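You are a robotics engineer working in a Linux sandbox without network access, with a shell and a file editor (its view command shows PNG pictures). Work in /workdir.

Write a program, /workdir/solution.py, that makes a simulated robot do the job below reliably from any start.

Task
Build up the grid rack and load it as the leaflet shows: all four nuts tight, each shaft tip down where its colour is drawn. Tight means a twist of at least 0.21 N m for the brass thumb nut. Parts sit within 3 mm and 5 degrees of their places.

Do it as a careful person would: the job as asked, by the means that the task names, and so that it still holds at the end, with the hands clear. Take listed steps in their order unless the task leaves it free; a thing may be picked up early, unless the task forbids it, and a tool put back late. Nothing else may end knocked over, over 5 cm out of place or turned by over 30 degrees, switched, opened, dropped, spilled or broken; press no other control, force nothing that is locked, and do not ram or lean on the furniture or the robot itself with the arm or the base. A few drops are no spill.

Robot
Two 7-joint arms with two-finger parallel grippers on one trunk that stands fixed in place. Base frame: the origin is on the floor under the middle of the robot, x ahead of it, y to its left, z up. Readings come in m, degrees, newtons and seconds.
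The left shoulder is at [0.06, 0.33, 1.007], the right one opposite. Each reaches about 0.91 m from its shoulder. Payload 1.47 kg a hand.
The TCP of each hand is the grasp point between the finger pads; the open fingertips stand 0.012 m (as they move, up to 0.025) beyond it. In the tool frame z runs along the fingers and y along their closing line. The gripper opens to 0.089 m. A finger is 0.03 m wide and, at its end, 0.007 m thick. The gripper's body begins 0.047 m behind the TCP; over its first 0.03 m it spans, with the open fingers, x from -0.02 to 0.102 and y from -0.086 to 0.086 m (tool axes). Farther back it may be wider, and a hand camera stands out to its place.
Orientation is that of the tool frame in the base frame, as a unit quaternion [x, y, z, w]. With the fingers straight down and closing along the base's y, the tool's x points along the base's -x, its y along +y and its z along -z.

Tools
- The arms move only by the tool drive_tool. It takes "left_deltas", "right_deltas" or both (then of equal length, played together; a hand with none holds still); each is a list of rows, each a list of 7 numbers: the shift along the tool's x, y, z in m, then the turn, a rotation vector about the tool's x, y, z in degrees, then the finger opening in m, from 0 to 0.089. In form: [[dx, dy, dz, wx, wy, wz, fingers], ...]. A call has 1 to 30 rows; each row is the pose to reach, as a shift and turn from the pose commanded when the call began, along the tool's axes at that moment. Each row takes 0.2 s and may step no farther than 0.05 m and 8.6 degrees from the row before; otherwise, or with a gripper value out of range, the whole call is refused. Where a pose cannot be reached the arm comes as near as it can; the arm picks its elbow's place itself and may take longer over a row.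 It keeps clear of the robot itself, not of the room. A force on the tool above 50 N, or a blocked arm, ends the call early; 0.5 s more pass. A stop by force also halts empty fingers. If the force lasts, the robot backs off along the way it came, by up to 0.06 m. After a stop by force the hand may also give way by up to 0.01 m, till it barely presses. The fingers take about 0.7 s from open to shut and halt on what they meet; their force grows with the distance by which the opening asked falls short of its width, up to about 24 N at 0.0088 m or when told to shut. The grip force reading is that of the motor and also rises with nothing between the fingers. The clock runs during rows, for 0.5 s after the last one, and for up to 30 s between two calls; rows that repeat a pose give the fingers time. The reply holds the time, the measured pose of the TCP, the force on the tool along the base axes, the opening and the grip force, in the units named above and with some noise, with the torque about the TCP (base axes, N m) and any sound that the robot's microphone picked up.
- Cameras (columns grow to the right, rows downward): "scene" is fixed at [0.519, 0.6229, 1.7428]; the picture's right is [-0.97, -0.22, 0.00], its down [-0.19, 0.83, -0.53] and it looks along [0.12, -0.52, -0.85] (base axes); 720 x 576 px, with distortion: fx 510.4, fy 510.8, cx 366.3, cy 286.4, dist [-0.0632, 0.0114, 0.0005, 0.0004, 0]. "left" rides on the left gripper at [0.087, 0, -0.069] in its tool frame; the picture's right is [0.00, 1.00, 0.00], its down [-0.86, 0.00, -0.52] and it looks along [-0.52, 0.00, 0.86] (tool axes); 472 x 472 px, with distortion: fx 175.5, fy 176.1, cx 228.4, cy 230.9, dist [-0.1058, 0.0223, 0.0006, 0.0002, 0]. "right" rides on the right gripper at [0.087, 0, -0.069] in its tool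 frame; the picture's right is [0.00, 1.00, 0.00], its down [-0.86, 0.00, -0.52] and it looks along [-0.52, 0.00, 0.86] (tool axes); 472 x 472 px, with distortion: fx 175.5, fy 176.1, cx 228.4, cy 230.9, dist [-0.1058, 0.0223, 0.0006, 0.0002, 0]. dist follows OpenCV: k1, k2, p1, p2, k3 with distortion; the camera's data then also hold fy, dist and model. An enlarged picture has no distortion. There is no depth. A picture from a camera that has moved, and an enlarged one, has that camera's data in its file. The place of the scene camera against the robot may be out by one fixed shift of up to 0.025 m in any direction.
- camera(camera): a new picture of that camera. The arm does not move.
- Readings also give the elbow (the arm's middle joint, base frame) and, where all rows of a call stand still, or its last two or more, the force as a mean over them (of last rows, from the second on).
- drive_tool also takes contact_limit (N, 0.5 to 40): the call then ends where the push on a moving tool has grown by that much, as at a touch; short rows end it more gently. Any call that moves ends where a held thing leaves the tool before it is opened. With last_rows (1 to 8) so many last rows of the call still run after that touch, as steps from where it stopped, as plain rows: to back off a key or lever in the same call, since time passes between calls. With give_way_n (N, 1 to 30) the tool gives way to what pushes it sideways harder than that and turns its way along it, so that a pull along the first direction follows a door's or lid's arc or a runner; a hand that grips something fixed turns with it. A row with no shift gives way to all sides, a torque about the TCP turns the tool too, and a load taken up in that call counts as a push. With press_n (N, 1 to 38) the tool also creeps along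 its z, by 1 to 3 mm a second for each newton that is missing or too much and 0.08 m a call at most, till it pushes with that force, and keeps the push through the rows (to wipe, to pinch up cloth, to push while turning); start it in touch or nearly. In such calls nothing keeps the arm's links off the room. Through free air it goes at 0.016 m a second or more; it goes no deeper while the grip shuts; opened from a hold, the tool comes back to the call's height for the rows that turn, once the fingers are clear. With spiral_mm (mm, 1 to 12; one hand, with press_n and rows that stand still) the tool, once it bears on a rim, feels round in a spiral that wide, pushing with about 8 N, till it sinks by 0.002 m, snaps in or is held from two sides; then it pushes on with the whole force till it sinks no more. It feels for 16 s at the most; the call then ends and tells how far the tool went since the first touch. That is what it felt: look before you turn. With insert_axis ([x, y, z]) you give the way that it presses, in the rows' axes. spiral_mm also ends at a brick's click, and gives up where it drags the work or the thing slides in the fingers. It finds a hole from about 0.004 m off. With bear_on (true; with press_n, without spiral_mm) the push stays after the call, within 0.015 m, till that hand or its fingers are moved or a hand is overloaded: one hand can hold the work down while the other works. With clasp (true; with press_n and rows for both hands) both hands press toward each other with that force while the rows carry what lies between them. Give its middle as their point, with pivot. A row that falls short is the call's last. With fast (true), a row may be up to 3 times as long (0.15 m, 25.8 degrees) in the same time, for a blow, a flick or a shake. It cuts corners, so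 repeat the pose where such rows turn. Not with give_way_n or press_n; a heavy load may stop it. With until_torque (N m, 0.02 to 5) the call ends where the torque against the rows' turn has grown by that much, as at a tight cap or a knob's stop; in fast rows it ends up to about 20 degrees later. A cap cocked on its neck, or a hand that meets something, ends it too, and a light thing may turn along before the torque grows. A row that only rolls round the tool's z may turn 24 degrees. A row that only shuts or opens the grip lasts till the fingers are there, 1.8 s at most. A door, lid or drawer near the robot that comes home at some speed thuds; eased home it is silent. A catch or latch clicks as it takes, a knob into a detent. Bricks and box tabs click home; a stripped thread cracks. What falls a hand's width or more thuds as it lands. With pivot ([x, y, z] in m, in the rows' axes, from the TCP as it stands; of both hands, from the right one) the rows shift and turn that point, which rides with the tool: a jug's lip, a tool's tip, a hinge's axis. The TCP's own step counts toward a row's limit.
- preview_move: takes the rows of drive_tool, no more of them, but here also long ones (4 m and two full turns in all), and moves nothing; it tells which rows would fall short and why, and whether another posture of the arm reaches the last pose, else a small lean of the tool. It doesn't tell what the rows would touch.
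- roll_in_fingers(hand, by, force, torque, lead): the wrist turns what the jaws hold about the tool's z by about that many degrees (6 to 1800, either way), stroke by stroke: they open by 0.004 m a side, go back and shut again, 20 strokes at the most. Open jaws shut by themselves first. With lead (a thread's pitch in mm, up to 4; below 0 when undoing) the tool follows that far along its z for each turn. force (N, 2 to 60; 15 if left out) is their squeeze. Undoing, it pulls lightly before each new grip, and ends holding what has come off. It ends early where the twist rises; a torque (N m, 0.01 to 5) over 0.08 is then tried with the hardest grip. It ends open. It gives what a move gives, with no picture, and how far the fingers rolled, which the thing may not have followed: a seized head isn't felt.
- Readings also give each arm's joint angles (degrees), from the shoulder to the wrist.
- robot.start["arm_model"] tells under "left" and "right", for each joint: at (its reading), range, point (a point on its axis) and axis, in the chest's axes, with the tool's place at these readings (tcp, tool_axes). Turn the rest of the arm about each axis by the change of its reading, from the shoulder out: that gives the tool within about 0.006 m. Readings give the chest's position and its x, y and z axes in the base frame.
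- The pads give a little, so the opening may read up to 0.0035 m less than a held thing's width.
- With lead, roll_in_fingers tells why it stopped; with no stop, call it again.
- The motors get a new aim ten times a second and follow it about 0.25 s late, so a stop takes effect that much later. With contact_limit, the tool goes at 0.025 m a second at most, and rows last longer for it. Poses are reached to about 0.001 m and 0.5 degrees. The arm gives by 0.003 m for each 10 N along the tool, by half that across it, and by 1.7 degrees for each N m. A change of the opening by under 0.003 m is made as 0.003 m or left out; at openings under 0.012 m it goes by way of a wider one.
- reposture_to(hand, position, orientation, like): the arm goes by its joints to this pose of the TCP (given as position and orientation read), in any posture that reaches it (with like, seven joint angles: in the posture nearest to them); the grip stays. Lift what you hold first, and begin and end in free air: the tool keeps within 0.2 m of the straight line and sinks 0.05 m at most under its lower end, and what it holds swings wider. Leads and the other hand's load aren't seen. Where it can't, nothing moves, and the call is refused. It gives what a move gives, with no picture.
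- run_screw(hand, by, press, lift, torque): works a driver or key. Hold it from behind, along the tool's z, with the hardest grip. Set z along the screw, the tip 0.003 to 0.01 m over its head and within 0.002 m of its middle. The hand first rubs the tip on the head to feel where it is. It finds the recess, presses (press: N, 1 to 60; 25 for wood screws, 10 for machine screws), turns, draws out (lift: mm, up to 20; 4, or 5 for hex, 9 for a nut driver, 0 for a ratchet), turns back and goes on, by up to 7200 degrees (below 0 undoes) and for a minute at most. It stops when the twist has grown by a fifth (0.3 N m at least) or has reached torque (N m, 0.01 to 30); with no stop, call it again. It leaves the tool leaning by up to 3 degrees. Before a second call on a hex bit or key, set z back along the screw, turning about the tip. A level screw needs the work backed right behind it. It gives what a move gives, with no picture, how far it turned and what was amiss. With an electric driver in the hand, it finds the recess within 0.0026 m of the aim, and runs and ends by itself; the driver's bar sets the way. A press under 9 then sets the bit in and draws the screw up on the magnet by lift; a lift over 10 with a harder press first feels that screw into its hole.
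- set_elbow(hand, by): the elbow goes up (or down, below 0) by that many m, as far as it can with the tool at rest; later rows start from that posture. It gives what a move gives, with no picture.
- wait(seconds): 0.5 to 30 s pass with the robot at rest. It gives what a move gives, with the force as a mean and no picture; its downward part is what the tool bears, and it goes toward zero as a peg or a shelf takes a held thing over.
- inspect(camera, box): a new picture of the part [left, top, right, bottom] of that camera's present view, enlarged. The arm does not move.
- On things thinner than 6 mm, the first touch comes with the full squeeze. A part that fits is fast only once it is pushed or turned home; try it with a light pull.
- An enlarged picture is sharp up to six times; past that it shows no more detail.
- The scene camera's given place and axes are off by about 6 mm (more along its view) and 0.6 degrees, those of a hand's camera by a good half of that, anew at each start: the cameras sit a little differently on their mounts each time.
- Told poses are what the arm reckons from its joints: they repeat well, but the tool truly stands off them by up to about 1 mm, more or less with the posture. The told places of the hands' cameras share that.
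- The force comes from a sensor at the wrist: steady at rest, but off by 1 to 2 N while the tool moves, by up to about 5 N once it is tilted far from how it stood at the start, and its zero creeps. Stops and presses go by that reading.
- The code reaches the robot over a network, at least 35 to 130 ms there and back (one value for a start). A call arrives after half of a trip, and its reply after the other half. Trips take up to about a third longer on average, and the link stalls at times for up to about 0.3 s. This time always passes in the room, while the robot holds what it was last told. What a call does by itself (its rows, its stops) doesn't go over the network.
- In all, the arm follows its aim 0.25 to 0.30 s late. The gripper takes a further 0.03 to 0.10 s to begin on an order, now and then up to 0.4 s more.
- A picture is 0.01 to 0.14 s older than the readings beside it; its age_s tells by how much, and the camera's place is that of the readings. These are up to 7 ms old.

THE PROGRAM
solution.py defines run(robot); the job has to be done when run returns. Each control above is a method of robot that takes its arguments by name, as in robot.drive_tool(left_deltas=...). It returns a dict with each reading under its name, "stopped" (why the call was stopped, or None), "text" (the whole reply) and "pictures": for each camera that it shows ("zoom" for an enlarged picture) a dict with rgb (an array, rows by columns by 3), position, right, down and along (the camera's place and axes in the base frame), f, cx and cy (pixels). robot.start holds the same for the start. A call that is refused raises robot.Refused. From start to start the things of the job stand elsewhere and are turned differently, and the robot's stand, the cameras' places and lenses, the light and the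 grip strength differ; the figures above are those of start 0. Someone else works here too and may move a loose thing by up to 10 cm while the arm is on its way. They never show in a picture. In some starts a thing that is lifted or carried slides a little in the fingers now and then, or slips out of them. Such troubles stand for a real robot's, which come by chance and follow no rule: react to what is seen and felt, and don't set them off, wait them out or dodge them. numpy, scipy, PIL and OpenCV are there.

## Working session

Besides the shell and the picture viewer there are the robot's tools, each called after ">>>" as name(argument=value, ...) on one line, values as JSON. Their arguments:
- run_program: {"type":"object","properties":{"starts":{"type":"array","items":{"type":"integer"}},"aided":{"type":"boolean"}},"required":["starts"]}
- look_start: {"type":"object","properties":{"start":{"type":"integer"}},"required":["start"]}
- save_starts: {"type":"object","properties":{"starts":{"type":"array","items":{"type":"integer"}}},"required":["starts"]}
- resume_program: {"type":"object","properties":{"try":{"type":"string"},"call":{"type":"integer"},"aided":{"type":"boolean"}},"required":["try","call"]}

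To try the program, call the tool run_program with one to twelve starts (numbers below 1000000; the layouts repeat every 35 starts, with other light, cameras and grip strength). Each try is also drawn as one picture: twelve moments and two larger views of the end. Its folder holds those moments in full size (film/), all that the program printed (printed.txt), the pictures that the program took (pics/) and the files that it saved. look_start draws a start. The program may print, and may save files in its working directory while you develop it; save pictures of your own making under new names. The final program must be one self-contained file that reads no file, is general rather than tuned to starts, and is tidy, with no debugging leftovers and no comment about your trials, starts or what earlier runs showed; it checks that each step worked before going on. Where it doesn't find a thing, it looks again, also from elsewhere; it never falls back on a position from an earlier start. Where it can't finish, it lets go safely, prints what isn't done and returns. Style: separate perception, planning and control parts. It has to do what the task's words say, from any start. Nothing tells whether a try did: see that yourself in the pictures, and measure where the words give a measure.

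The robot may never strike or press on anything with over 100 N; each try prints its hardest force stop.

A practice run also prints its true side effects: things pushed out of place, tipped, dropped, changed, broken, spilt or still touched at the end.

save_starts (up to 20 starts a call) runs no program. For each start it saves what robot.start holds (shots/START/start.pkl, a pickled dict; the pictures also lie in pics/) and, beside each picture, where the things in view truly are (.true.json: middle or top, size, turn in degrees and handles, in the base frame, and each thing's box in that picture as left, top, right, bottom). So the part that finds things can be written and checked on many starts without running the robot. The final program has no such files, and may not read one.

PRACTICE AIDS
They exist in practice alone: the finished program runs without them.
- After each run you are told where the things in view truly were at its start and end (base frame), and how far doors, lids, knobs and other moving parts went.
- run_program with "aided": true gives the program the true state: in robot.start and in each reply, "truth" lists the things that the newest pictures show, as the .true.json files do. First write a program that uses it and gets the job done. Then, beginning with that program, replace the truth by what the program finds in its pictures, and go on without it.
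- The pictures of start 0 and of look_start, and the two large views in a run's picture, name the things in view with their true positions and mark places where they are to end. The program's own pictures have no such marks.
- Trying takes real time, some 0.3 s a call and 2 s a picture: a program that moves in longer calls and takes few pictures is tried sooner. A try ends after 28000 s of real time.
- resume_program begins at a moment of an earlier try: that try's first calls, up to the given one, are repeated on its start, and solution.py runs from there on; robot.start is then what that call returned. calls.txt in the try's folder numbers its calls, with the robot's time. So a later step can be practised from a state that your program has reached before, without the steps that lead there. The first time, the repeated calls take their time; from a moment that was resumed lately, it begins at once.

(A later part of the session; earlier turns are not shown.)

```bash
cd /workdir; sed -n 380,720p src/e_job.py
```

```text
    def holder(self):
        return next((hand for hand in self.hands.values() if hand.held), None)

    def back_off(self):
        """Lifts the empty hands away from whatever lies near their fingers."""
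        for hand in self.hands.values():
            if not hand.held and hand.pose.p[2] < self.bench.table + 0.25:
                hand.rise_to(hand.pose.p[2] + 0.06, step=0.015)


class Job(Handler):
    """The leaflet's steps. A place is the middle of a built-in part's top face, in the rack's frame."""

    def install(self, kind, place, fit):
        """Fits a part of a kind, unless one has got to the place by itself, and checks that it sits there."""
        if not self.holder():
            if self.arrived(kind, place):
                return
            self.seek_lost()
            if self.arrived(kind, place):
                return
        fit(kind, place)
        if not self.arrived(kind, place):
            raise Failure(f"the {kind.name} does not sit in its place")

    def arrived(self, kind, place):
        """Whether a part that was let go or lost near a place sits there; it then counts as built in."""
        bench, goal = self.bench, self.bench.at(*place)
        for parts in (bench.lost, bench.loose):
            for part in parts:
                if part.kind == kind and np.linalg.norm((part.pose.p - goal)[:2]) < 0.04 and part.pose.p[2] > goal[2] - 0.02:
                    pose = self.deck_pose(goal) if kind == PLATE else self.seated_pose(kind, place)
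                    if pose is not None:
                        parts.remove(part)
                        bench.built.append(Part(kind, pose))
                        return True
        return False

    def seated_pose(self, kind, place):
        """The frame of the round part at a place, or None; a nut may still stand high on its thread."""
        side = min(SIDES, key=lambda side: np.linalg.norm(self.hands[side].pose.p - self.bench.at(*place)))
        hand, goal = self.use(side), self.bench.at(*place)
        if np.linalg.norm((hand.pose.p - goal)[:2]) > 0.03 or not 0.01 < hand.pose.p[2] - goal[2] < 0.07:
            hand.travel([tool_at(goal + UP * 0.05, hand.model.bearing(goal), 50)], HEAD_OPENING)
        play = 0.006 if kind == NUT else 0.0
        top = self.top_near(side, kind, goal + UP * play, 0.006, 0.012, plugged=True)
        if top is None or np.linalg.norm((top - goal)[:2]) > 0.005 or abs(top[2] - goal[2] - play) > 0.007 + play:
            return None
        return upright(top, 0.0)

    def deck_pose(self, goal):
        """The frame of the grid plate if it lies on the spacers, else None."""
        hand, deck = self.use("left"), Pose(goal, self.bench.rack.R)
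        hand.travel([tool_at(goal + UP * (HEAD_LENGTH + 0.03), hand.model.bearing(goal), 50)], HEAD_OPENING)
        found = fit_plate(self.eyes["left"].zoom(goal, 0.17), [deck])
        if found is None or np.linalg.norm(found.p - goal) > 0.007 or angle_between(found.R, deck.R) > 2.5:
            return None
        return upright(np.append(found.p[:2], goal[2]), heading(found.R[:, 0]))

    def free_nuts(self):
        """Moves the nuts that the finished rack would shut in."""
        for _ in range(TRIES):
            self.seek_lost()
            finished = self.bench.finished()
            shut_in = [nut for nut in self.bench.loose if nut.kind == NUT and nut.pose.p[0] > finished.rack.p[0]
                       and nut_space(self.models, nut, finished) < 0.004]
            if not shut_in:
                return
            self.rearrange(shut_in[0])

    def slip_on(self, hand, place, step, depth, limit):
        """Feels the held part's bore onto the stud at a place; gives the tool's pose right over the stud."""
        yaw = facing(hand.pose)
        over = standing(hand.held.pose, self.stud_top(hand.side, place[:2]) + UP * (hand.held.kind.length + 0.005), yaw)
        hand.glide(shifted(over, UP * 0.008), step=0.012)
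        return hand.feel_in(over, search_pattern(yaw, step, 2)[:13], depth, 0.004, limit)

    def fit_spacer(self, kind, place):
        def stations(model, held):
            return stud_stations(model, held, self.bench.at(*place[:2], STUD_HEIGHT), SPACER_LENGTH, STUD_HEIGHT + 0.004)

        hand = self.holder()
        if hand is None:
            spacer = min(self.stock(SPACER), key=lambda part: (self.on_peg(part), part.pose.p[1]))
            hand = self.fetch(spacer, SPACER_HOLDS, lambda grip: stations(self.hands[grip.side].model, grip.held))
        self.present(hand, functools.partial(stations, hand.model))
        over = self.slip_on(hand, place, 0.002, 0.014, 4.0)
        seat = shifted(over, -UP * (STUD_HEIGHT + 0.005))
        if not any(hand.feel_to(seat, limit, 0.005) < 0.01 for limit in (7.0, 12.0)):
            hand.float_to(over, shifted(over, UP * 0.012), step=0.01)
            raise Failure("the spacer did not slide down the stud")
        hand.let_go(SPACER_OPENING, UP * 0.06)

    def on_peg(self, spacer):
        return spacer.lean < 1 and abs(spacer.pose.p[2] - self.bench.table - SPACER_STAND_HEIGHT - SPACER_LENGTH) < 0.002

    def fit_plate(self, kind, place):
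        bench = self.bench
        hand = self.use("left")

        def stations(held):
            over = plate_over_studs(bench.rack, plate_pitch(hand.model, held, bench.rack))
            return [compose(plate, inverse(held)) for plate in (shifted(over, bench.rack.R @ (-0.02, 0.05, 0.022)), over)]

        if hand.held is None:
            plate = self.stock(PLATE)[0]
            grip = fitting_grip(hand.model, plate, bench)
            if grip is None:
                self.restore_plate(plate)
                raise Failure("the grid plate had to be moved first")
            self.pick(plate, grip, [grip.approach, grip.pose, shifted(grip.pose, UP * 0.17), *stations(grip.held)])
        self.measure_held_plate(hand)
        hand.carry(*stations(hand.held.pose))
        shift = np.mean([self.stud_top("left", corner) - bench.at(*corner, STUD_HEIGHT) for corner in CORNERS if corner[1] < 0], axis=0)
        self.measure_held_plate(hand)
        hand.glide(shifted(stations(hand.held.pose)[1], shift + UP * 0.004), step=0.012)
        self.measure_held_plate(hand)
        pitch = plate_pitch(hand.model, hand.held.pose, bench.rack)
        over = hand.feel_in(shifted(stations(hand.held.pose)[1], shift), search_pattern(0.0, 0.0015, 2), 0.013 + pitch * 0.0026, 0.003, 4.0)
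        seat = Pose(np.append(compose(over, hand.held.pose).p[:2], bench.at(*place)[2] - 0.002), bench.rack.R)
        hand.move(compose(seat, inverse(hand.held.pose)), step=0.002, angle=1.0, contact_limit=8.0)
        hand.let_go(PLATE_OPENING, -hand.pose.R[:, 2] * 0.05)

    def measure_held_plate(self, hand):
        """Finds the grid plate in a hand, where it may have swung about the closing line."""
        load, tool = hand.load.pose, hand.pose
        swings = sorted(range(-42, 43, 7), key=abs)
        plate = fit_plate(self.eyes[hand.side].view(), [turned(load, load.p, tool.R[:, 1], swing) for swing in swings])
        if plate is None:
            raise Failure("the grid plate is not seen in the hand")
        hand.hold(PLATE, plate)

    def start_nut(self, kind, place):
        def stations(model, held):
            return stud_stations(model, held, self.bench.at(*place[:2], STUD_HEIGHT), NUT_HEIGHT, 0.012)

        hand = self.holder()
        if hand is None:
            nut = min(self.stock(NUT), key=lambda nut: (nut.lean < 15 and nut_space(self.models, nut, self.bench) < 0.004,
                                                        -nut.pose.p[1] * np.sign(place[1])))
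            hand = self.fetch(nut, NUT_HOLDS if nut.lean < 15 else None, lambda grip: stations(self.hands[grip.side].model, grip.held))
        self.present(hand, functools.partial(stations, hand.model))
        self.slip_on(hand, place, 0.0012, 0.013, 3.0)
        hand.let_go(NUT_OPENING, UP * 0.035)

    def tighten(self, place):
        """Turns the nut at a place till, three strokes running, the twist is more than it has to be or the pads slip."""
        side = "left" if place[1] > 0 else "right"
        hand, bench = self.use(side), self.bench
        foot = bench.at(*place[:2], DECK_HEIGHT + NUT_PAD_HEIGHT)
        axes = turning_axes(hand.model, foot, bench)
        if axes is None:
            raise Failure("a nut is out of reach")
        yaw, tilt, half = axes

        def pose(swing, rise=0.0):
            return tool_at(foot + UP * rise, yaw + swing, tilt, nut_pads(tilt))

        def sweep(start, end, opening):
            return [(pose(swing), opening) for swing in np.linspace(start, end, int(abs(end - start) / 8) + 2)[1:]]

        hand.travel([pose(0, 0.035), *(pose(swing) for swing in np.linspace(-half, half, 7))], NUT_OPENING)
        foot = np.append(self.stud_top(side, place[:2])[:2], foot[2])
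        hand.settle(pose(0, 0.035), 0.001)
        if hand.feel_to(pose(0), 4.0) > 0.0025:
            raise Failure("the fingers did not get down beside the nut")
        hand.drive(sweep(0.0, -half, NUT_OPENING) + [(pose(-half), NUT_OPENING)] * 3)
        idle = hand.reading("ft_torque")[2]
        now, hits, total = -half, 0, 0.0
        while hits < 3 and total < 9 * 360:
            hand.drive([(hand.aim, NUT_OPENING), *sweep(now, half, NUT_OPENING), (pose(half), 0.0)])
            twist = float(np.clip(0.0095 * hand.reading("grasp_force"), 0.22, 0.3))
            stopped = hand.drive(sweep(half, -half, 0.0), until_torque=twist)
            now = wrapped(heading(hand.aim.R[:, 0]) - yaw)
            total += half - now
            firm = (not hits or half - now < 45) if stopped else hand.reading("ft_torque")[2] - idle > 0.12
            hits = hits + 1 if firm else 0
        hand.drive([(hand.aim, NUT_OPENING), *sweep(now, 0.0, NUT_OPENING)])
        hand.glide(pose(0, 0.035))
        top = self.top_near(side, NUT, bench.at(*place), 0.004, 0.012, plugged=True)
        if hits < 3 or top is None or top[2] > bench.at(*place)[2] + 0.004:
            raise Failure("the nut is not tight on the grid plate")

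    def top_from_above(self, kind, guess):
        """An upright part's top as the left camera sees it, always from the same place relative to it; or None."""
        hand = self.use("left")
        grip = standing(head_hold(hand.model, guess), guess, hand.model.bearing(guess))
        view = within_reach(hand.model, shifted(grip, UP * 0.045))
        if np.linalg.norm(hand.pose.p - view.p) > 0.004:
            hand.travel([view], HEAD_OPENING)
        return self.top_near("left", kind, guess, 0.008, 0.008, plugged=True)

    def gauge(self):
        """Finds where the shafts' caps are to be from the four nuts, so that the camera's own errors cancel."""
        self.use("left")
        offsets = []
        for corner in CORNERS:
            guess = self.bench.at(*corner, DECK_HEIGHT + NUT_HEIGHT)
            top = self.top_from_above(NUT, guess)
            if top is None or np.linalg.norm((top - guess)[:2]) > 0.006:
                raise Failure("a nut is not seen on its stud")
            offsets.append((top - guess) * [1, 1, 0])
        slopes = np.linalg.lstsq(np.insert(CORNERS, 2, 1, axis=1), np.array(offsets), rcond=None)[0]
        self.seats = {cell: self.bench.at(*cell, DECK_HEIGHT + HEAD_LENGTH) + [*cell, 1] @ slopes for cell in CELLS}

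    def load_shaft(self, kind, place):
        """The right hand takes a lying shaft by its body and stands it up; the left takes it by its head."""
        left, right = self.hands["left"], self.hands["right"]
        seat = self.seats[place[:2]]
        wanted = head_hold(left.model, seat)

        def stations(held):
            seated = standing(held, seat, left.model.bearing(seat))
            return [shifted(seated, UP * (SHAFT_LENGTH - HEAD_LENGTH + 0.012)), seated]

        if self.holder() is None:
            shaft = min(self.stock(kind), key=lambda part: (self.in_tray(part), -part.pose.p[1]))
            if shaft.lean < 30:
                self.fetch(shaft, HEAD_HOLDS, lambda grip: stations(grip.held), ["left"])
            else:
                self.fetch(shaft, BODY_HOLDS, lambda grip: [shifted(grip.pose, UP * 0.1), handover(
                    right.model, left.model, grip.held, wanted, self.bench.without(shaft))], ["right"])
        if right.held:
            self.pass_shaft(wanted, stations(wanted))
        right.travel([side_post(right.model, self.bench)])
        self.bench.rack = self.racks["left"]
        self.present(left, stations)
        self.centre_shaft(kind, seat, self.insert_shaft(*stations(left.held.pose)))

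    def in_tray(self, shaft):
        return abs(shaft.lean - 90) < 1 and abs(shaft.pose.p[2] - self.bench.rack.p[2]) < 0.002

    def pass_shaft(self, wanted, onward):
        left, right, bench = self.hands["left"], self.hands["right"], self.bench
        kind = right.held.kind
        self.present(right, lambda held: [handover(right.model, left.model, held, wanted, bench)])
        right.settle(standing(right.held.pose, right.load.pose.p, facing(right.pose)), 0.001)
        taken = standing(wanted, right.load.pose.p, facing(right.pose) - HANDOVER_ANGLE)
        bench.rack = self.racks["left"]
        bench.fixtures["giver"] = [*part_solids(right.load), slab(right.pose, (0.11, 0.07), -0.3, -0.04)]
        try:
            left.travel([shifted(taken, UP * 0.05), taken, *onward], HEAD_OPENING)
        finally:
            del bench.fixtures["giver"]
        cap = right.load.pose.p
        for rise, within in ((0.025, 0.02), (0.0, 0.008), (0.0, 0.008)):
            cap = self.top_near("left", kind, cap, within, within)
            if cap is None:
                raise Failure("the shaft's cap is not seen")
            goal = shifted(taken, cap - compose(taken, wanted).p + UP * rise)
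            if np.linalg.norm(left.pose.p - goal.p) > 0.0015 and left.feel_to(goal, step=0.005) > 0.004:
                left.float_to(shifted(goal, UP * 0.05), step=0.01)
                raise Failure("the fingers did not get down beside the shaft's head")
        if not left.shut_on(2 * HEAD_RADIUS):
            left.fingers(HEAD_OPENING)
            raise Failure("the fingers missed the shaft's head")
        right.held = None
        left.hold(kind, upright(cap, 0.0))
        right.fingers(0.06)
        right.glide(withdrawn(right.pose, 0.12))

    def insert_shaft(self, over, seated):
        """Lowers the shaft into its cell, tip, hexagon and shoulder in turn; gives the pose in which it was let go."""
        hand, yaw = self.hands["left"], facing(over)
        try:
            hand.feel_in(over, [level(yaw) * far for far in (0.0, 0.008, -0.008, 0.016, -0.016)], 0.066, 0.005, 4.0)
            hand.float_to(shifted(over, -UP * 0.066), step=0.005)
            near = shifted(seated, UP * 0.02)
            if hand.feel_to(near, step=0.005) > 0.003:
                raise Failure("the shaft's body caught in its cell")
            hand.feel_in(near, search_pattern(yaw, 0.002, 2)[:11], 0.023, 0.008, 5.0)
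        except Failure:
            if hand.held:
                hand.float_to(Pose(np.append(hand.aim.p[:2], over.p[2]), hand.aim.R), step=0.01)
            raise
        release = hand.pose
        hand.let_go(HEAD_OPENING, UP * 0.045)
        return release

    def centre_shaft(self, kind, seat, release):
        """Shifts a shaft that hangs in its cell to the cell's middle, taking it again where it was let go."""
        hand = self.hands["left"]
        for _ in range(4):
            cap = self.top_from_above(kind, seat)
            if cap is None or abs(cap[2] - seat[2]) > 0.006 or np.linalg.norm((cap - seat)[:2]) < 0.0012:
                return
            hand.glide(shifted(release, UP * 0.035), step=0.015)
            if hand.feel_to(release, step=0.005) < 0.003 and hand.shut_on(2 * HEAD_RADIUS):
                forward = level(facing(release))
                release = shifted(release, (seat - cap) * [1, 1, 0] + forward * (forward @ (hand.pose.p - release.p)))
                hand.float_to(shifted(hand.pose, UP * 0.003))
                hand.settle(shifted(release, UP * 0.002), 0.0005)
                hand.move(release, rest=1)
                release = Pose(np.append(hand.pose.p[:2], release.p[2]), release.R)
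            hand.fingers(HEAD_OPENING)
            hand.float_to(shifted(release, UP * 0.045), step=0.015)

    def load_cell(self, index):
        self.install(SHAFTS[self.colours[index]], (*CELLS[index], DECK_HEIGHT + HEAD_LENGTH), self.load_shaft)

    def review(self):
        """Looks once more at each shaft's cap on the finished rack."""
        self.look("left", self.bench.at(0, 0, DECK_HEIGHT + HEAD_LENGTH), 0.15, distance=0.22)
        for colour, seat in zip(self.colours, self.seats.values()):
            cap = self.top_near("left", SHAFTS[colour], seat, 0.008, 0.0)
            if cap is None or np.linalg.norm(cap - seat) > 0.007:
                raise Failure(f"a {colour} shaft is no longer seen in its place")

    def steps(self):
        """The leaflet's steps in their order, each as what it does, a method and its arguments."""
        yield "find the parts and read the leaflet", self.survey, ()
        yield "move the nuts out from behind the rack", self.free_nuts, ()
        for number, corner in enumerate(CORNERS, 1):
            yield f"fit spacer {number}", self.install, (SPACER, (*corner, SPACER_LENGTH), self.fit_spacer)
        yield "fit the grid plate", self.install, (PLATE, (0, 0, DECK_HEIGHT), self.fit_plate)
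        for number, corner in enumerate(CORNERS, 1):
            place = (*corner, DECK_HEIGHT + NUT_HEIGHT)
            yield f"start nut {number}", self.install, (NUT, place, self.start_nut)
            yield f"tighten nut {number}", self.tighten, (place,)
        yield "measure the rack by its nuts", self.gauge, ()
        for index in range(len(CELLS)):
            yield f"load shaft {index + 1}", self.load_cell, (index,)
        yield "check the finished rack", self.review, ()

    def work(self):
        steps = self.steps()
        for name, step, arguments in steps:
            try:
                self.persist(step, *arguments)
            except Failure as failure:
                print(f"Stopped, as {failure}. Not done:", ", ".join([name, *(later[0] for later in steps)]))
        self.stand_clear()


def run(robot):
    Job(robot).work()
```

```bash
cd /workdir; sed -n 1,400p src/c_plan.py
```

```text
# ---------------------------------------------------------------------------
# Planning
# ---------------------------------------------------------------------------
def tool_axes(yaw, tilt):
    """The tool with its camera on top and its closing line level, leaning from
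    straight down by tilt so that it points toward the heading yaw."""
    return rotation(UP, yaw) @ rotation([0, 1, 0], -tilt) @ np.diag([1.0, -1.0, -1.0])


def tool_at(point, yaw, tilt, in_tool=(0.0, 0.0, 0.0)):
    """The tool pose that brings a point of the tool frame to the given point."""
    axes = tool_axes(yaw, tilt)
    return Pose(np.asarray(point, float) - axes @ np.asarray(in_tool, float), axes)


def fingertip(opening):
    """How far the fingertips stand beyond the TCP; they swing on links."""
    return np.sqrt(0.055 ** 2 - (opening / 2 - 0.009) ** 2) - 0.030


def finger_spheres(opening):
    tip, half = fingertip(opening), opening / 2
    pads = [(x, half + 0.0035, tip - back, 0.004) for x in (-0.0115, 0.0, 0.0115) for back in (0.0035, 0.013, 0.024, 0.035)]
    backs = [(0.0, half + 0.007, tip - back, 0.008) for back in (0.02, 0.032)]
    return np.vstack([np.array(pads + backs) * [1, side, 1, 1] for side in (-1, 1)])


def hand_spheres(opening):
    """The hand without its fingers as rows of x, y, z and radius in the tool frame."""
    tip, half = fingertip(opening), opening / 2
    middle = [(0.090, 0, -0.073, 0.022), (0.060, 0, -0.095, 0.014), (0.040, 0, -0.098, 0.014), (-0.046, 0, -0.094, 0.022), (-0.046, 0, -0.115, 0.022),
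              (0, 0, -0.069, 0.023), (0, 0, -0.165, 0.042), (0, 0, -0.205, 0.044), (0, 0, -0.245, 0.046),
              (0, -0.044, -0.172, 0.011)]
    links = [(0, half + 0.011, tip - 0.047, 0.013), (0, half + 0.025, tip - 0.062, 0.013),
             (0, 0.0495 + 0.65 * half, -0.041 - 0.72 * half, 0.011)]
    housing = [(x, y, -0.058, 0.013) for x in (-0.011, 0.011) for y in (0.005, 0.015, 0.027, 0.04)]
    housing += [(0, 0.028, -0.082, 0.027), (0, 0.022, -0.104, 0.033), (0, 0.012, -0.130, 0.040)]
    return np.vstack([middle, *(np.array(links + housing) * [1, side, 1, 1] for side in (-1, 1))])


def pad_corners(opening, outward=FINGER_THICKNESS):
    return np.array([(x * FINGER_HALF_WIDTH, y * (opening / 2 + outward), fingertip(opening))
                     for x in (-1, 1) for y in (-1, 1)])


def part_spheres(part):
    """Spheres all over a part."""
    if part.kind == PLATE:
        return np.array([[*at(part.pose, x * PLATE_HALF[0], y * PLATE_HALF[1]), 0.012]
                         for x in np.linspace(-0.9, 0.9, 9) for y in np.linspace(-0.93, 0.93, 13)])
    if part.kind == NUT:
        return np.array([[*point, NUT_HEIGHT / 2] for point in placed(part.pose, ring(0.0075, z=-0.0065, count=6))])
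    return np.array([[*at(part.pose, 0, 0, -depth), radius] for top, bottom, radius in part.kind.stretches
                     for depth in np.linspace(top + 0.8 * radius, bottom - 0.8 * radius, int((bottom - top) / radius / 1.2))])


# A box has three half sizes; a cylinder has a radius and half its length.
Solid = namedtuple("Solid", "frame half")


def slab(frame, half, bottom, top):
    return Solid(Pose(at(frame, 0, 0, (bottom + top) / 2), frame.R), np.array([*half, (top - bottom) / 2]))


def part_solids(part):
    if part.kind == PLATE:
        return [slab(part.pose, PLATE_HALF, -PLATE_THICKNESS, 0.0)]
    return [slab(part.pose, [radius], -bottom, -top) for top, bottom, radius in part.kind.stretches]


def depth_outside(points, solid):
    local = (points - solid.frame.p) @ solid.frame.R
    if len(solid.half) == 2:
        local = np.stack([np.hypot(local[..., 0], local[..., 1]), local[..., 2]], -1)
    out = np.abs(local) - solid.half
    beyond = np.maximum(out, 0)
    return np.sqrt(np.einsum("...i,...i", beyond, beyond)) + np.minimum(out.max(-1), 0)


def clearance(centres, radii, solids, enough=0.06):
    """The least gap between spheres (the last axis but one) and the solids, where that is less than enough."""
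    points = centres.reshape(-1, 3)
    radii = np.broadcast_to(radii, centres.shape[:-1]).ravel()
    gap = np.full(len(points), enough)
    for solid in solids:
        extent = np.abs(solid.frame.R) @ solid.half[[0, -2, -1]]
        near = np.nonzero(points[:, 2] - radii < solid.frame.p[2] + extent[2] + enough)[0]
        near = near[np.abs(points[near, 1] - solid.frame.p[1]) - radii[near] < extent[1] + enough]
        gap[near] = np.minimum(gap[near], depth_outside(points[near], solid) - radii[near])
    return gap.reshape(centres.shape[:-1]).min(-1)


def gaps(many, spheres, solids, enough=0.06):
    """The clearance of spheres that ride on the tool, for each of many poses."""
    return clearance(many.p[:, None] + spheres[:, :3] @ many.R.transpose(0, 2, 1), spheres[:, 3], solids, enough)


# Spheres along the forearm: how far back from the wrist, how far aside, and the radius.
FOREARM = [(0.0, -0.035, 0.047), (0.0, 0.052, 0.046), (0.055, 0.055, 0.042), (0.11, 0.035, 0.044),
           (0.17, 0.005, 0.052), (0.24, 0.0, 0.056), (0.31, 0.0, 0.056)]


class ArmModel:
    """Kinematics of one arm; every method works on many postures at once."""

    def __init__(self, start, side):
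        self.side, model = side, start["arm_model"][side]
        chest, axes = np.array(start["chest position"]), np.array(start["chest axes"])
        self.zero = np.array(model["at"])
        self.low, self.high = np.array(model["range"]).T
        self.points = chest + np.array(model["point"]) @ axes
        self.axes = np.array([unit(axis) for axis in model["axis"]]) @ axes
        self.tcp = chest + np.array(model["tcp"]) @ axes
        self.tool = Rotation.from_matrix((np.array(model["tool_axes"]) @ axes).T).as_matrix()
        self.cross = np.array([np.cross(np.eye(3), axis) for axis in self.axes])
        self.shoulder = self.points[0]
        self.stretch = (np.linalg.norm(self.points[3] - self.shoulder)
                        + np.linalg.norm(self.points[4] - self.points[3]))
        self.handedness = np.sign(self.axes[4] @ (self.points[3] - self.points[4]))
        wrist = self.tool.T @ (self.tcp - self.points[4])
        self.wrist_back, self.wrist_aside = wrist[2], np.hypot(wrist[0], wrist[1])

    def bearing(self, point):
        return heading(point - self.shoulder)

    def spare_reach(self, pose):
        """How much farther the arm could stretch with the tool at this pose."""
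        forward = pose.R[..., 2]
        back = pose.p - forward * self.wrist_back - self.shoulder
        ahead = (back * forward).sum(-1)
        aside = np.linalg.norm(np.cross(back, forward), axis=-1)
        return self.stretch - np.hypot(ahead, aside - self.wrist_aside)

    def forward(self, joints):
        """TCP, tool axes, and a point and an axis for each joint."""
        change = np.radians(joints - self.zero)[:, :, None, None]
        turns = np.eye(3) + np.sin(change) * self.cross + (1 - np.cos(change)) * (self.cross @ self.cross)
        turn, shift = np.tile(np.eye(3), (len(joints), 1, 1)), np.zeros((len(joints), 3))
        points, axes = [], []
        for k in range(7):
            points.append(turn @ self.points[k] + shift)
            axes.append(turn @ self.axes[k])
            turn = turn @ turns[:, k]
            shift = points[-1] - turn @ self.points[k]
        return turn @ self.tcp + shift, turn @ self.tool, np.stack(points, 1), np.stack(axes, 1)

    @staticmethod
    def jacobian(tcp, points, axes):
        return np.concatenate([np.cross(axes, tcp[:, None] - points), 0.2 * axes], 2)

    def solve(self, pose, joints, rounds):
        """Least joint motion toward a pose, as the arm itself moves; also gives the miss."""
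        for k in range(rounds + 1):
            tcp, tool, points, axes = self.forward(joints)
            turn = Rotation.from_matrix(pose.R @ tool.transpose(0, 2, 1)).as_rotvec()
            error = np.hstack([pose.p - tcp, 0.2 * turn])
            miss = np.linalg.norm(error, axis=1)
            if k == rounds or miss.max() < 2e-4:
                break
            jacobian = self.jacobian(tcp, points, axes)
            normal = jacobian.transpose(0, 2, 1) @ jacobian
            normal += (2e-5 + 0.1 * miss ** 2)[:, None, None] * np.eye(6)
            step = np.degrees(jacobian @ np.linalg.solve(normal, error[:, :, None]))[:, :, 0]
            step /= np.maximum(1, np.abs(step).max(1, keepdims=True) / 15)
            joints = np.clip(joints + step, self.low + 3, self.high - 3)
        return joints, miss

    def postures(self, pose):
        """Many postures, with the elbow roughly on top, that reach a pose."""
        swing = self.zero[0] + self.axes[0, 2] * wrapped(
            self.bearing(pose.p) - heading(np.cross(self.axes[1], UP)))
        middle = np.array([wrapped(swing), 20, 0, 100, 0, 10, 0])
        spread = np.array([60, 40, 70, 40, 70, 70, 70])
        seeds = middle + spread * np.random.default_rng(0).uniform(-1, 1, (64, 7))
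        joints, miss = self.solve(pose, np.vstack([middle, seeds]), 40)
        return joints[miss < 5e-4]

    def follow(self, joints, poses):
        """The postures along a way (poses by postures by 7) and the worst miss of each."""
        track, worst = [joints], np.zeros(len(joints))
        for pose in poses:
            joints, miss = self.solve(pose, joints, 4)
            track.append(joints)
            worst = np.maximum(worst, miss)
        return np.array(track), worst

    def agility(self, joints):
        """How freely the tool can move in its worst direction; zero where the arm is singular."""
        tcp, _, points, axes = self.forward(joints)
        return np.linalg.svd(self.jacobian(tcp, points, axes), compute_uv=False)[:, -1]

    def link_spheres(self, joints):
        """Centres and radii of spheres at the elbow, at the wrist, and along the links; the forearm curves aside."""
        tcp, tool, points, axes = self.forward(joints)
        elbow, wrist = points[:, 3], points[:, 4]
        back, aside = axes[:, 4] * self.handedness, axes[:, 5] * self.handedness
        centres = [elbow, wrist, (elbow + self.shoulder) / 2, (wrist + tcp - tool[:, :, 2] * self.wrist_back) / 2]
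        centres += [wrist + back * far + aside * off for far, off, _ in FOREARM]
        return np.stack(centres, 1), np.array([0.07, 0.052, 0.07, 0.05, *(radius for *_, radius in FOREARM)])

    def all_spheres(self, joints, hand):
        """The links' spheres together with spheres that ride on the tool."""
        tcp, tool, _, _ = self.forward(joints)
        centres, radii = self.link_spheres(joints)
        riding = tcp[:, None] + hand[:, :3] @ tool.transpose(0, 2, 1)
        return np.concatenate([centres, riding], 1), np.concatenate([radii, hand[:, 3]])

    def strain(self, joints, poses, solids):
        """How ill each posture suits the way through the poses; infinite if not at all."""
        way = along(poses, 0.025, 6.0)
        track, miss = self.follow(joints, way)
        margin = np.minimum(track - self.low, self.high - track)
        cost = (np.maximum(0, 45 - margin.min(0)) ** 2).sum(1) / 400
        cost += np.maximum(0, 45 - track[:, :, 3].min(0)) ** 2 / 200
        twist = np.abs(track[:, :, [2, 4]]).max(0)
        cost += ((twist / [60, 70]) ** 2 + (twist / 80) ** 4).sum(1)
        agility = self.agility(track.reshape(-1, 7)).reshape(track.shape[:2]).min(0)
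        cost += (np.maximum(0, 0.035 - agility) / 0.015) ** 2
        if way:
            steps = np.linalg.norm(np.diff(track, axis=0), axis=2)
            cost += steps.mean(0) / 10 + steps.max(0) ** 2 / 400
        centres, radii = self.link_spheres(track.reshape(-1, 7))
        gap = clearance(centres, radii, solids).reshape(track.shape[:2]).min(0)
        elbow = centres[:, 0].reshape(*track.shape[:2], 3) - self.shoulder
        wrist = centres[:, 1].reshape(*track.shape[:2], 3) - self.shoulder
        aside = np.cross(UP, wrist)
        swing = np.abs((elbow * aside).sum(2)) / np.linalg.norm(aside, axis=2)
        cost += (swing.max(0) / 0.16) ** 2 + np.maximum(0, 0.05 - gap) ** 2 / 0.0003
        cost += np.maximum(0, 0.03 - elbow[:, :, 2].min(0)) * 30
        return np.where((miss < 0.0015) & (gap > 0.008), cost, np.inf)

    def best_posture(self, poses, solids, now):
        """The posture in which to begin the way through the poses, and its strain."""
        joints = self.postures(poses[0])
        if not len(joints):
            return None, np.inf
        cost = self.strain(joints, poses, solids)
        best = np.argmin(cost + np.abs(joints - now).max(1) / 150)
        return joints[best], cost[best]


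class Bench:
    """Where the things are."""

    def __init__(self, rack):
        self.rack = rack
        self.fixtures = {}
        self.plate_stand = None
        self.loose, self.built, self.lost = [], [], []

    @property
    def table(self):
        return self.rack.p[2] - TABLE_DEPTH

    def at(self, x, y, z):
        return at(self.rack, x, y, z)

    def obstacles(self, but=None):
        """All that stands on the table, but for one part."""
        solids = [slab(self.rack, PLATE_HALF, -TABLE_DEPTH, 0), slab(self.rack, (0.075, 0.148), -TABLE_DEPTH, -0.01)]
        solids += [slab(upright(self.at(*corner, 0), 0), [STUD_RADIUS], 0, STUD_HEIGHT) for corner in CORNERS]
        solids += [solid for fixture in self.fixtures.values() for solid in fixture]
        return solids + [solid for part in self.loose + self.built if part is not but for solid in part_solids(part)]

    def solids(self, but=None):
        return [slab(self.rack, (1.0, 1.0), -0.2, -TABLE_DEPTH), *self.obstacles(but)]

    def without(self, part):
        bench = copy.copy(self)
        bench.loose = [other for other in self.loose if other is not part]
        return bench

    def finished(self):
        """The bench as it will be once the grid plate is on the rack."""
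        bench = copy.copy(self)
        bench.loose = [part for part in self.loose if part.kind not in (SPACER, PLATE)]
        bench.fixtures = {**self.fixtures, "rack": [slab(self.rack, PLATE_HALF, 0, DECK_HEIGHT)]}
        return bench

    def enter(self, parts):
        """Takes newly seen parts for loose ones."""
        self.loose = apart(self.built + parts + self.loose)[len(self.built):]

    def enter_holders(self):
        """Notes the pegs, the stand and the tray in which the parts are laid out."""
        solids = self.fixtures["holders"] = []

        def block(point, yaw, half, height):
            solids.append(slab(upright(np.append(point[:2], self.table), yaw), half, 0, height))

        for part in self.loose:
            if part.kind == SPACER:
                block(part.middle, heading(self.rack.R[:, 0]), (0.018, 0.033), SPACER_STAND_HEIGHT)
                block(part.middle, 0, [STUD_RADIUS], 0.038)
            elif part.kind == PLATE:
                self.plate_stand = upright(part.pose.p, wrapped(heading(part.pose.R[:, 0]), 180))
                for y, half in ((-0.04, (0.08, 0.006)), (0.04, (0.08, 0.006)), (0.0, (0.006, 0.04))):
                    block(at(part.pose, 0, y), heading(part.pose.R[:, 0]), half, PLATE_STAND_HEIGHT)
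            elif part.kind != NUT:
                for depth, half, height in ((0.004, 0.004, 0.028), (0.1665, 0.0065, 0.045), (0.087, 0.087, 0.003)):
                    block(at(part.pose, 0, 0, -depth), heading(part.pose.R[:, 2]), (half, 0.029), height)

    def explains(self, sighting, kind):
        """Whether the leaflet, or a known part that looks alike, lies on a line of sight."""
        alike = [part for part in self.loose + self.built
                 if part.kind == kind or (kind == SPACER and part.kind.colour in SHAFTS)]
        if clearance(sighting.line, 0.0, [solid for part in alike for solid in part_solids(part)]) < -0.001:
            return True
        return clearance(sighting.line, 0.0, self.fixtures.get("leaflet", [])) < 0.0

    def admits(self, part):
        """Whether a newly seen part is none of the known ones and, if it has no telling colour, rests on something."""
        if part not in apart(self.built + self.loose + [part]):
            return False
        spheres = part_spheres(part)
        wide = [solid for solid in self.solids() if solid.half[0] > STUD_RADIUS]
        return part.kind != SPACER or (clearance(spheres[:, :3], spheres[:, 3], self.solids()) < 0.007
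                                       and clearance(spheres[:, :3], spheres[:, 3], wide) > -0.009)


def within_reach(model, pose):
    """A pose drawn toward the shoulder as far as the arm is too short."""
    for _ in range(20):
        if model.spare_reach(pose) < 0.012:
            pose = shifted(pose, -0.01 * level(model.bearing(pose.p)))
    return pose


def rising(model, pose, height, slant=UP):
    """A way from a pose up to a height, as straight as the arm's reach allows."""
    rises = np.linspace(0, height - pose.p[2], int(max(0.0, height - pose.p[2]) / 0.035 + 1.9))[1:]
    return [pose] + [within_reach(model, shifted(pose, slant * rise)) for rise in rises]


def squeeze(way, spheres, solids):
    """How much closer than it has to the tool comes to anything along a way."""
    gap = gaps(stacked([way[0], *along(way, 0.008, 3.0)]), spheres, solids)
    return max(0.0, min(0.006, gap[0] - 0.001, gap[-1] - 0.001) - gap.min())


def escape(model, pose, spheres, bench):
    """The direction in which the tool best rises from a pose: straight up, or slanting where that is too tight."""
    best, least = UP, np.inf
    for slant in [UP] + [UP + level(yaw) * slope for slope in (0.15, 0.35, 0.7) for yaw in range(0, 360, 45)]:
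        tight = squeeze(rising(model, pose, bench.table + 0.3, slant), spheres, bench.solids())
        if tight < least:
            best, least = slant, tight
        if not least:
            break
    return best


def viewpoint(model, target, swing, slant, distance, bench):
    """A free tool pose whose camera sees the target from about this far, slanting from straight down."""
    yaw = model.bearing(target) + swing
    lens = target + rotation(level(yaw - 90), slant) @ UP * distance
    for tilt in range(int(15 + slant), 66, 5):
        pose = tool_at(lens, yaw, tilt, CAMERA_IN_TOOL)
        if model.spare_reach(pose) > 0.03:
            break
    spheres = np.vstack([finger_spheres(FULL_OPENING), hand_spheres(FULL_OPENING)])
    poses = stacked([within_reach(model, shifted(pose, UP * rise)) for rise in np.arange(0, 0.25, 0.03)])
    return among(poses, np.minimum(gaps(poses, spheres, bench.solids()), 0.03).argmax())


def clear_route(model, joints, start, goal, spheres, bench):
    """The lowest way from start to goal that keeps the arm and its load well clear."""
    solids = bench.solids()
    ends = stacked([start, goal])
    narrow = gaps(ends, spheres, solids) - 0.002
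    slants = [escape(model, pose, spheres, bench) for pose in (start, goal)]
    for height in np.arange(min(ends.p[:, 2]), bench.table + 0.45, 0.03):
        up, down = rising(model, start, height, slants[0]), rising(model, goal, height, slants[1])[::-1]
        across = stacked(between(up[-1], down[0], 0.01, 3.0))
        away = np.linalg.norm(across.p[:, None] - ends.p, axis=2)
        if (gaps(across, spheres, solids) >= np.minimum(0.02, (narrow + away / 5).min(1))).all():
            track, _ = model.follow(joints[None], along(up + down, 0.04, 8.0))
            links = clearance(*model.link_spheres(track[:, 0]), solids)
            if links.min() > min(0.015, links[0] - 0.005, links[-1] - 0.005):
                break
    return up + down


ROUTE_STEP = 0.015
ROUTE_MARGIN = 0.012


def lowest_heights(spots, axes, spheres, bench):
    """How far down the tool can come over each spot on the table."""
    solids = bench.solids()
    heights, steps = np.full(len(spots), bench.table + 0.45), np.full(len(spots), 0.02)
    going = np.arange(len(spots))
    while len(going):
        trial = heights[going] - steps[going]
        spare = gaps(Pose(np.column_stack([spots[going], trial]), axes[going]), spheres, solids) - ROUTE_MARGIN
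        going = going[spare > -0.002]
        heights[going], steps[going] = trial[spare > -0.002], np.maximum(spare[spare > -0.002], 0.005)
    return heights
```

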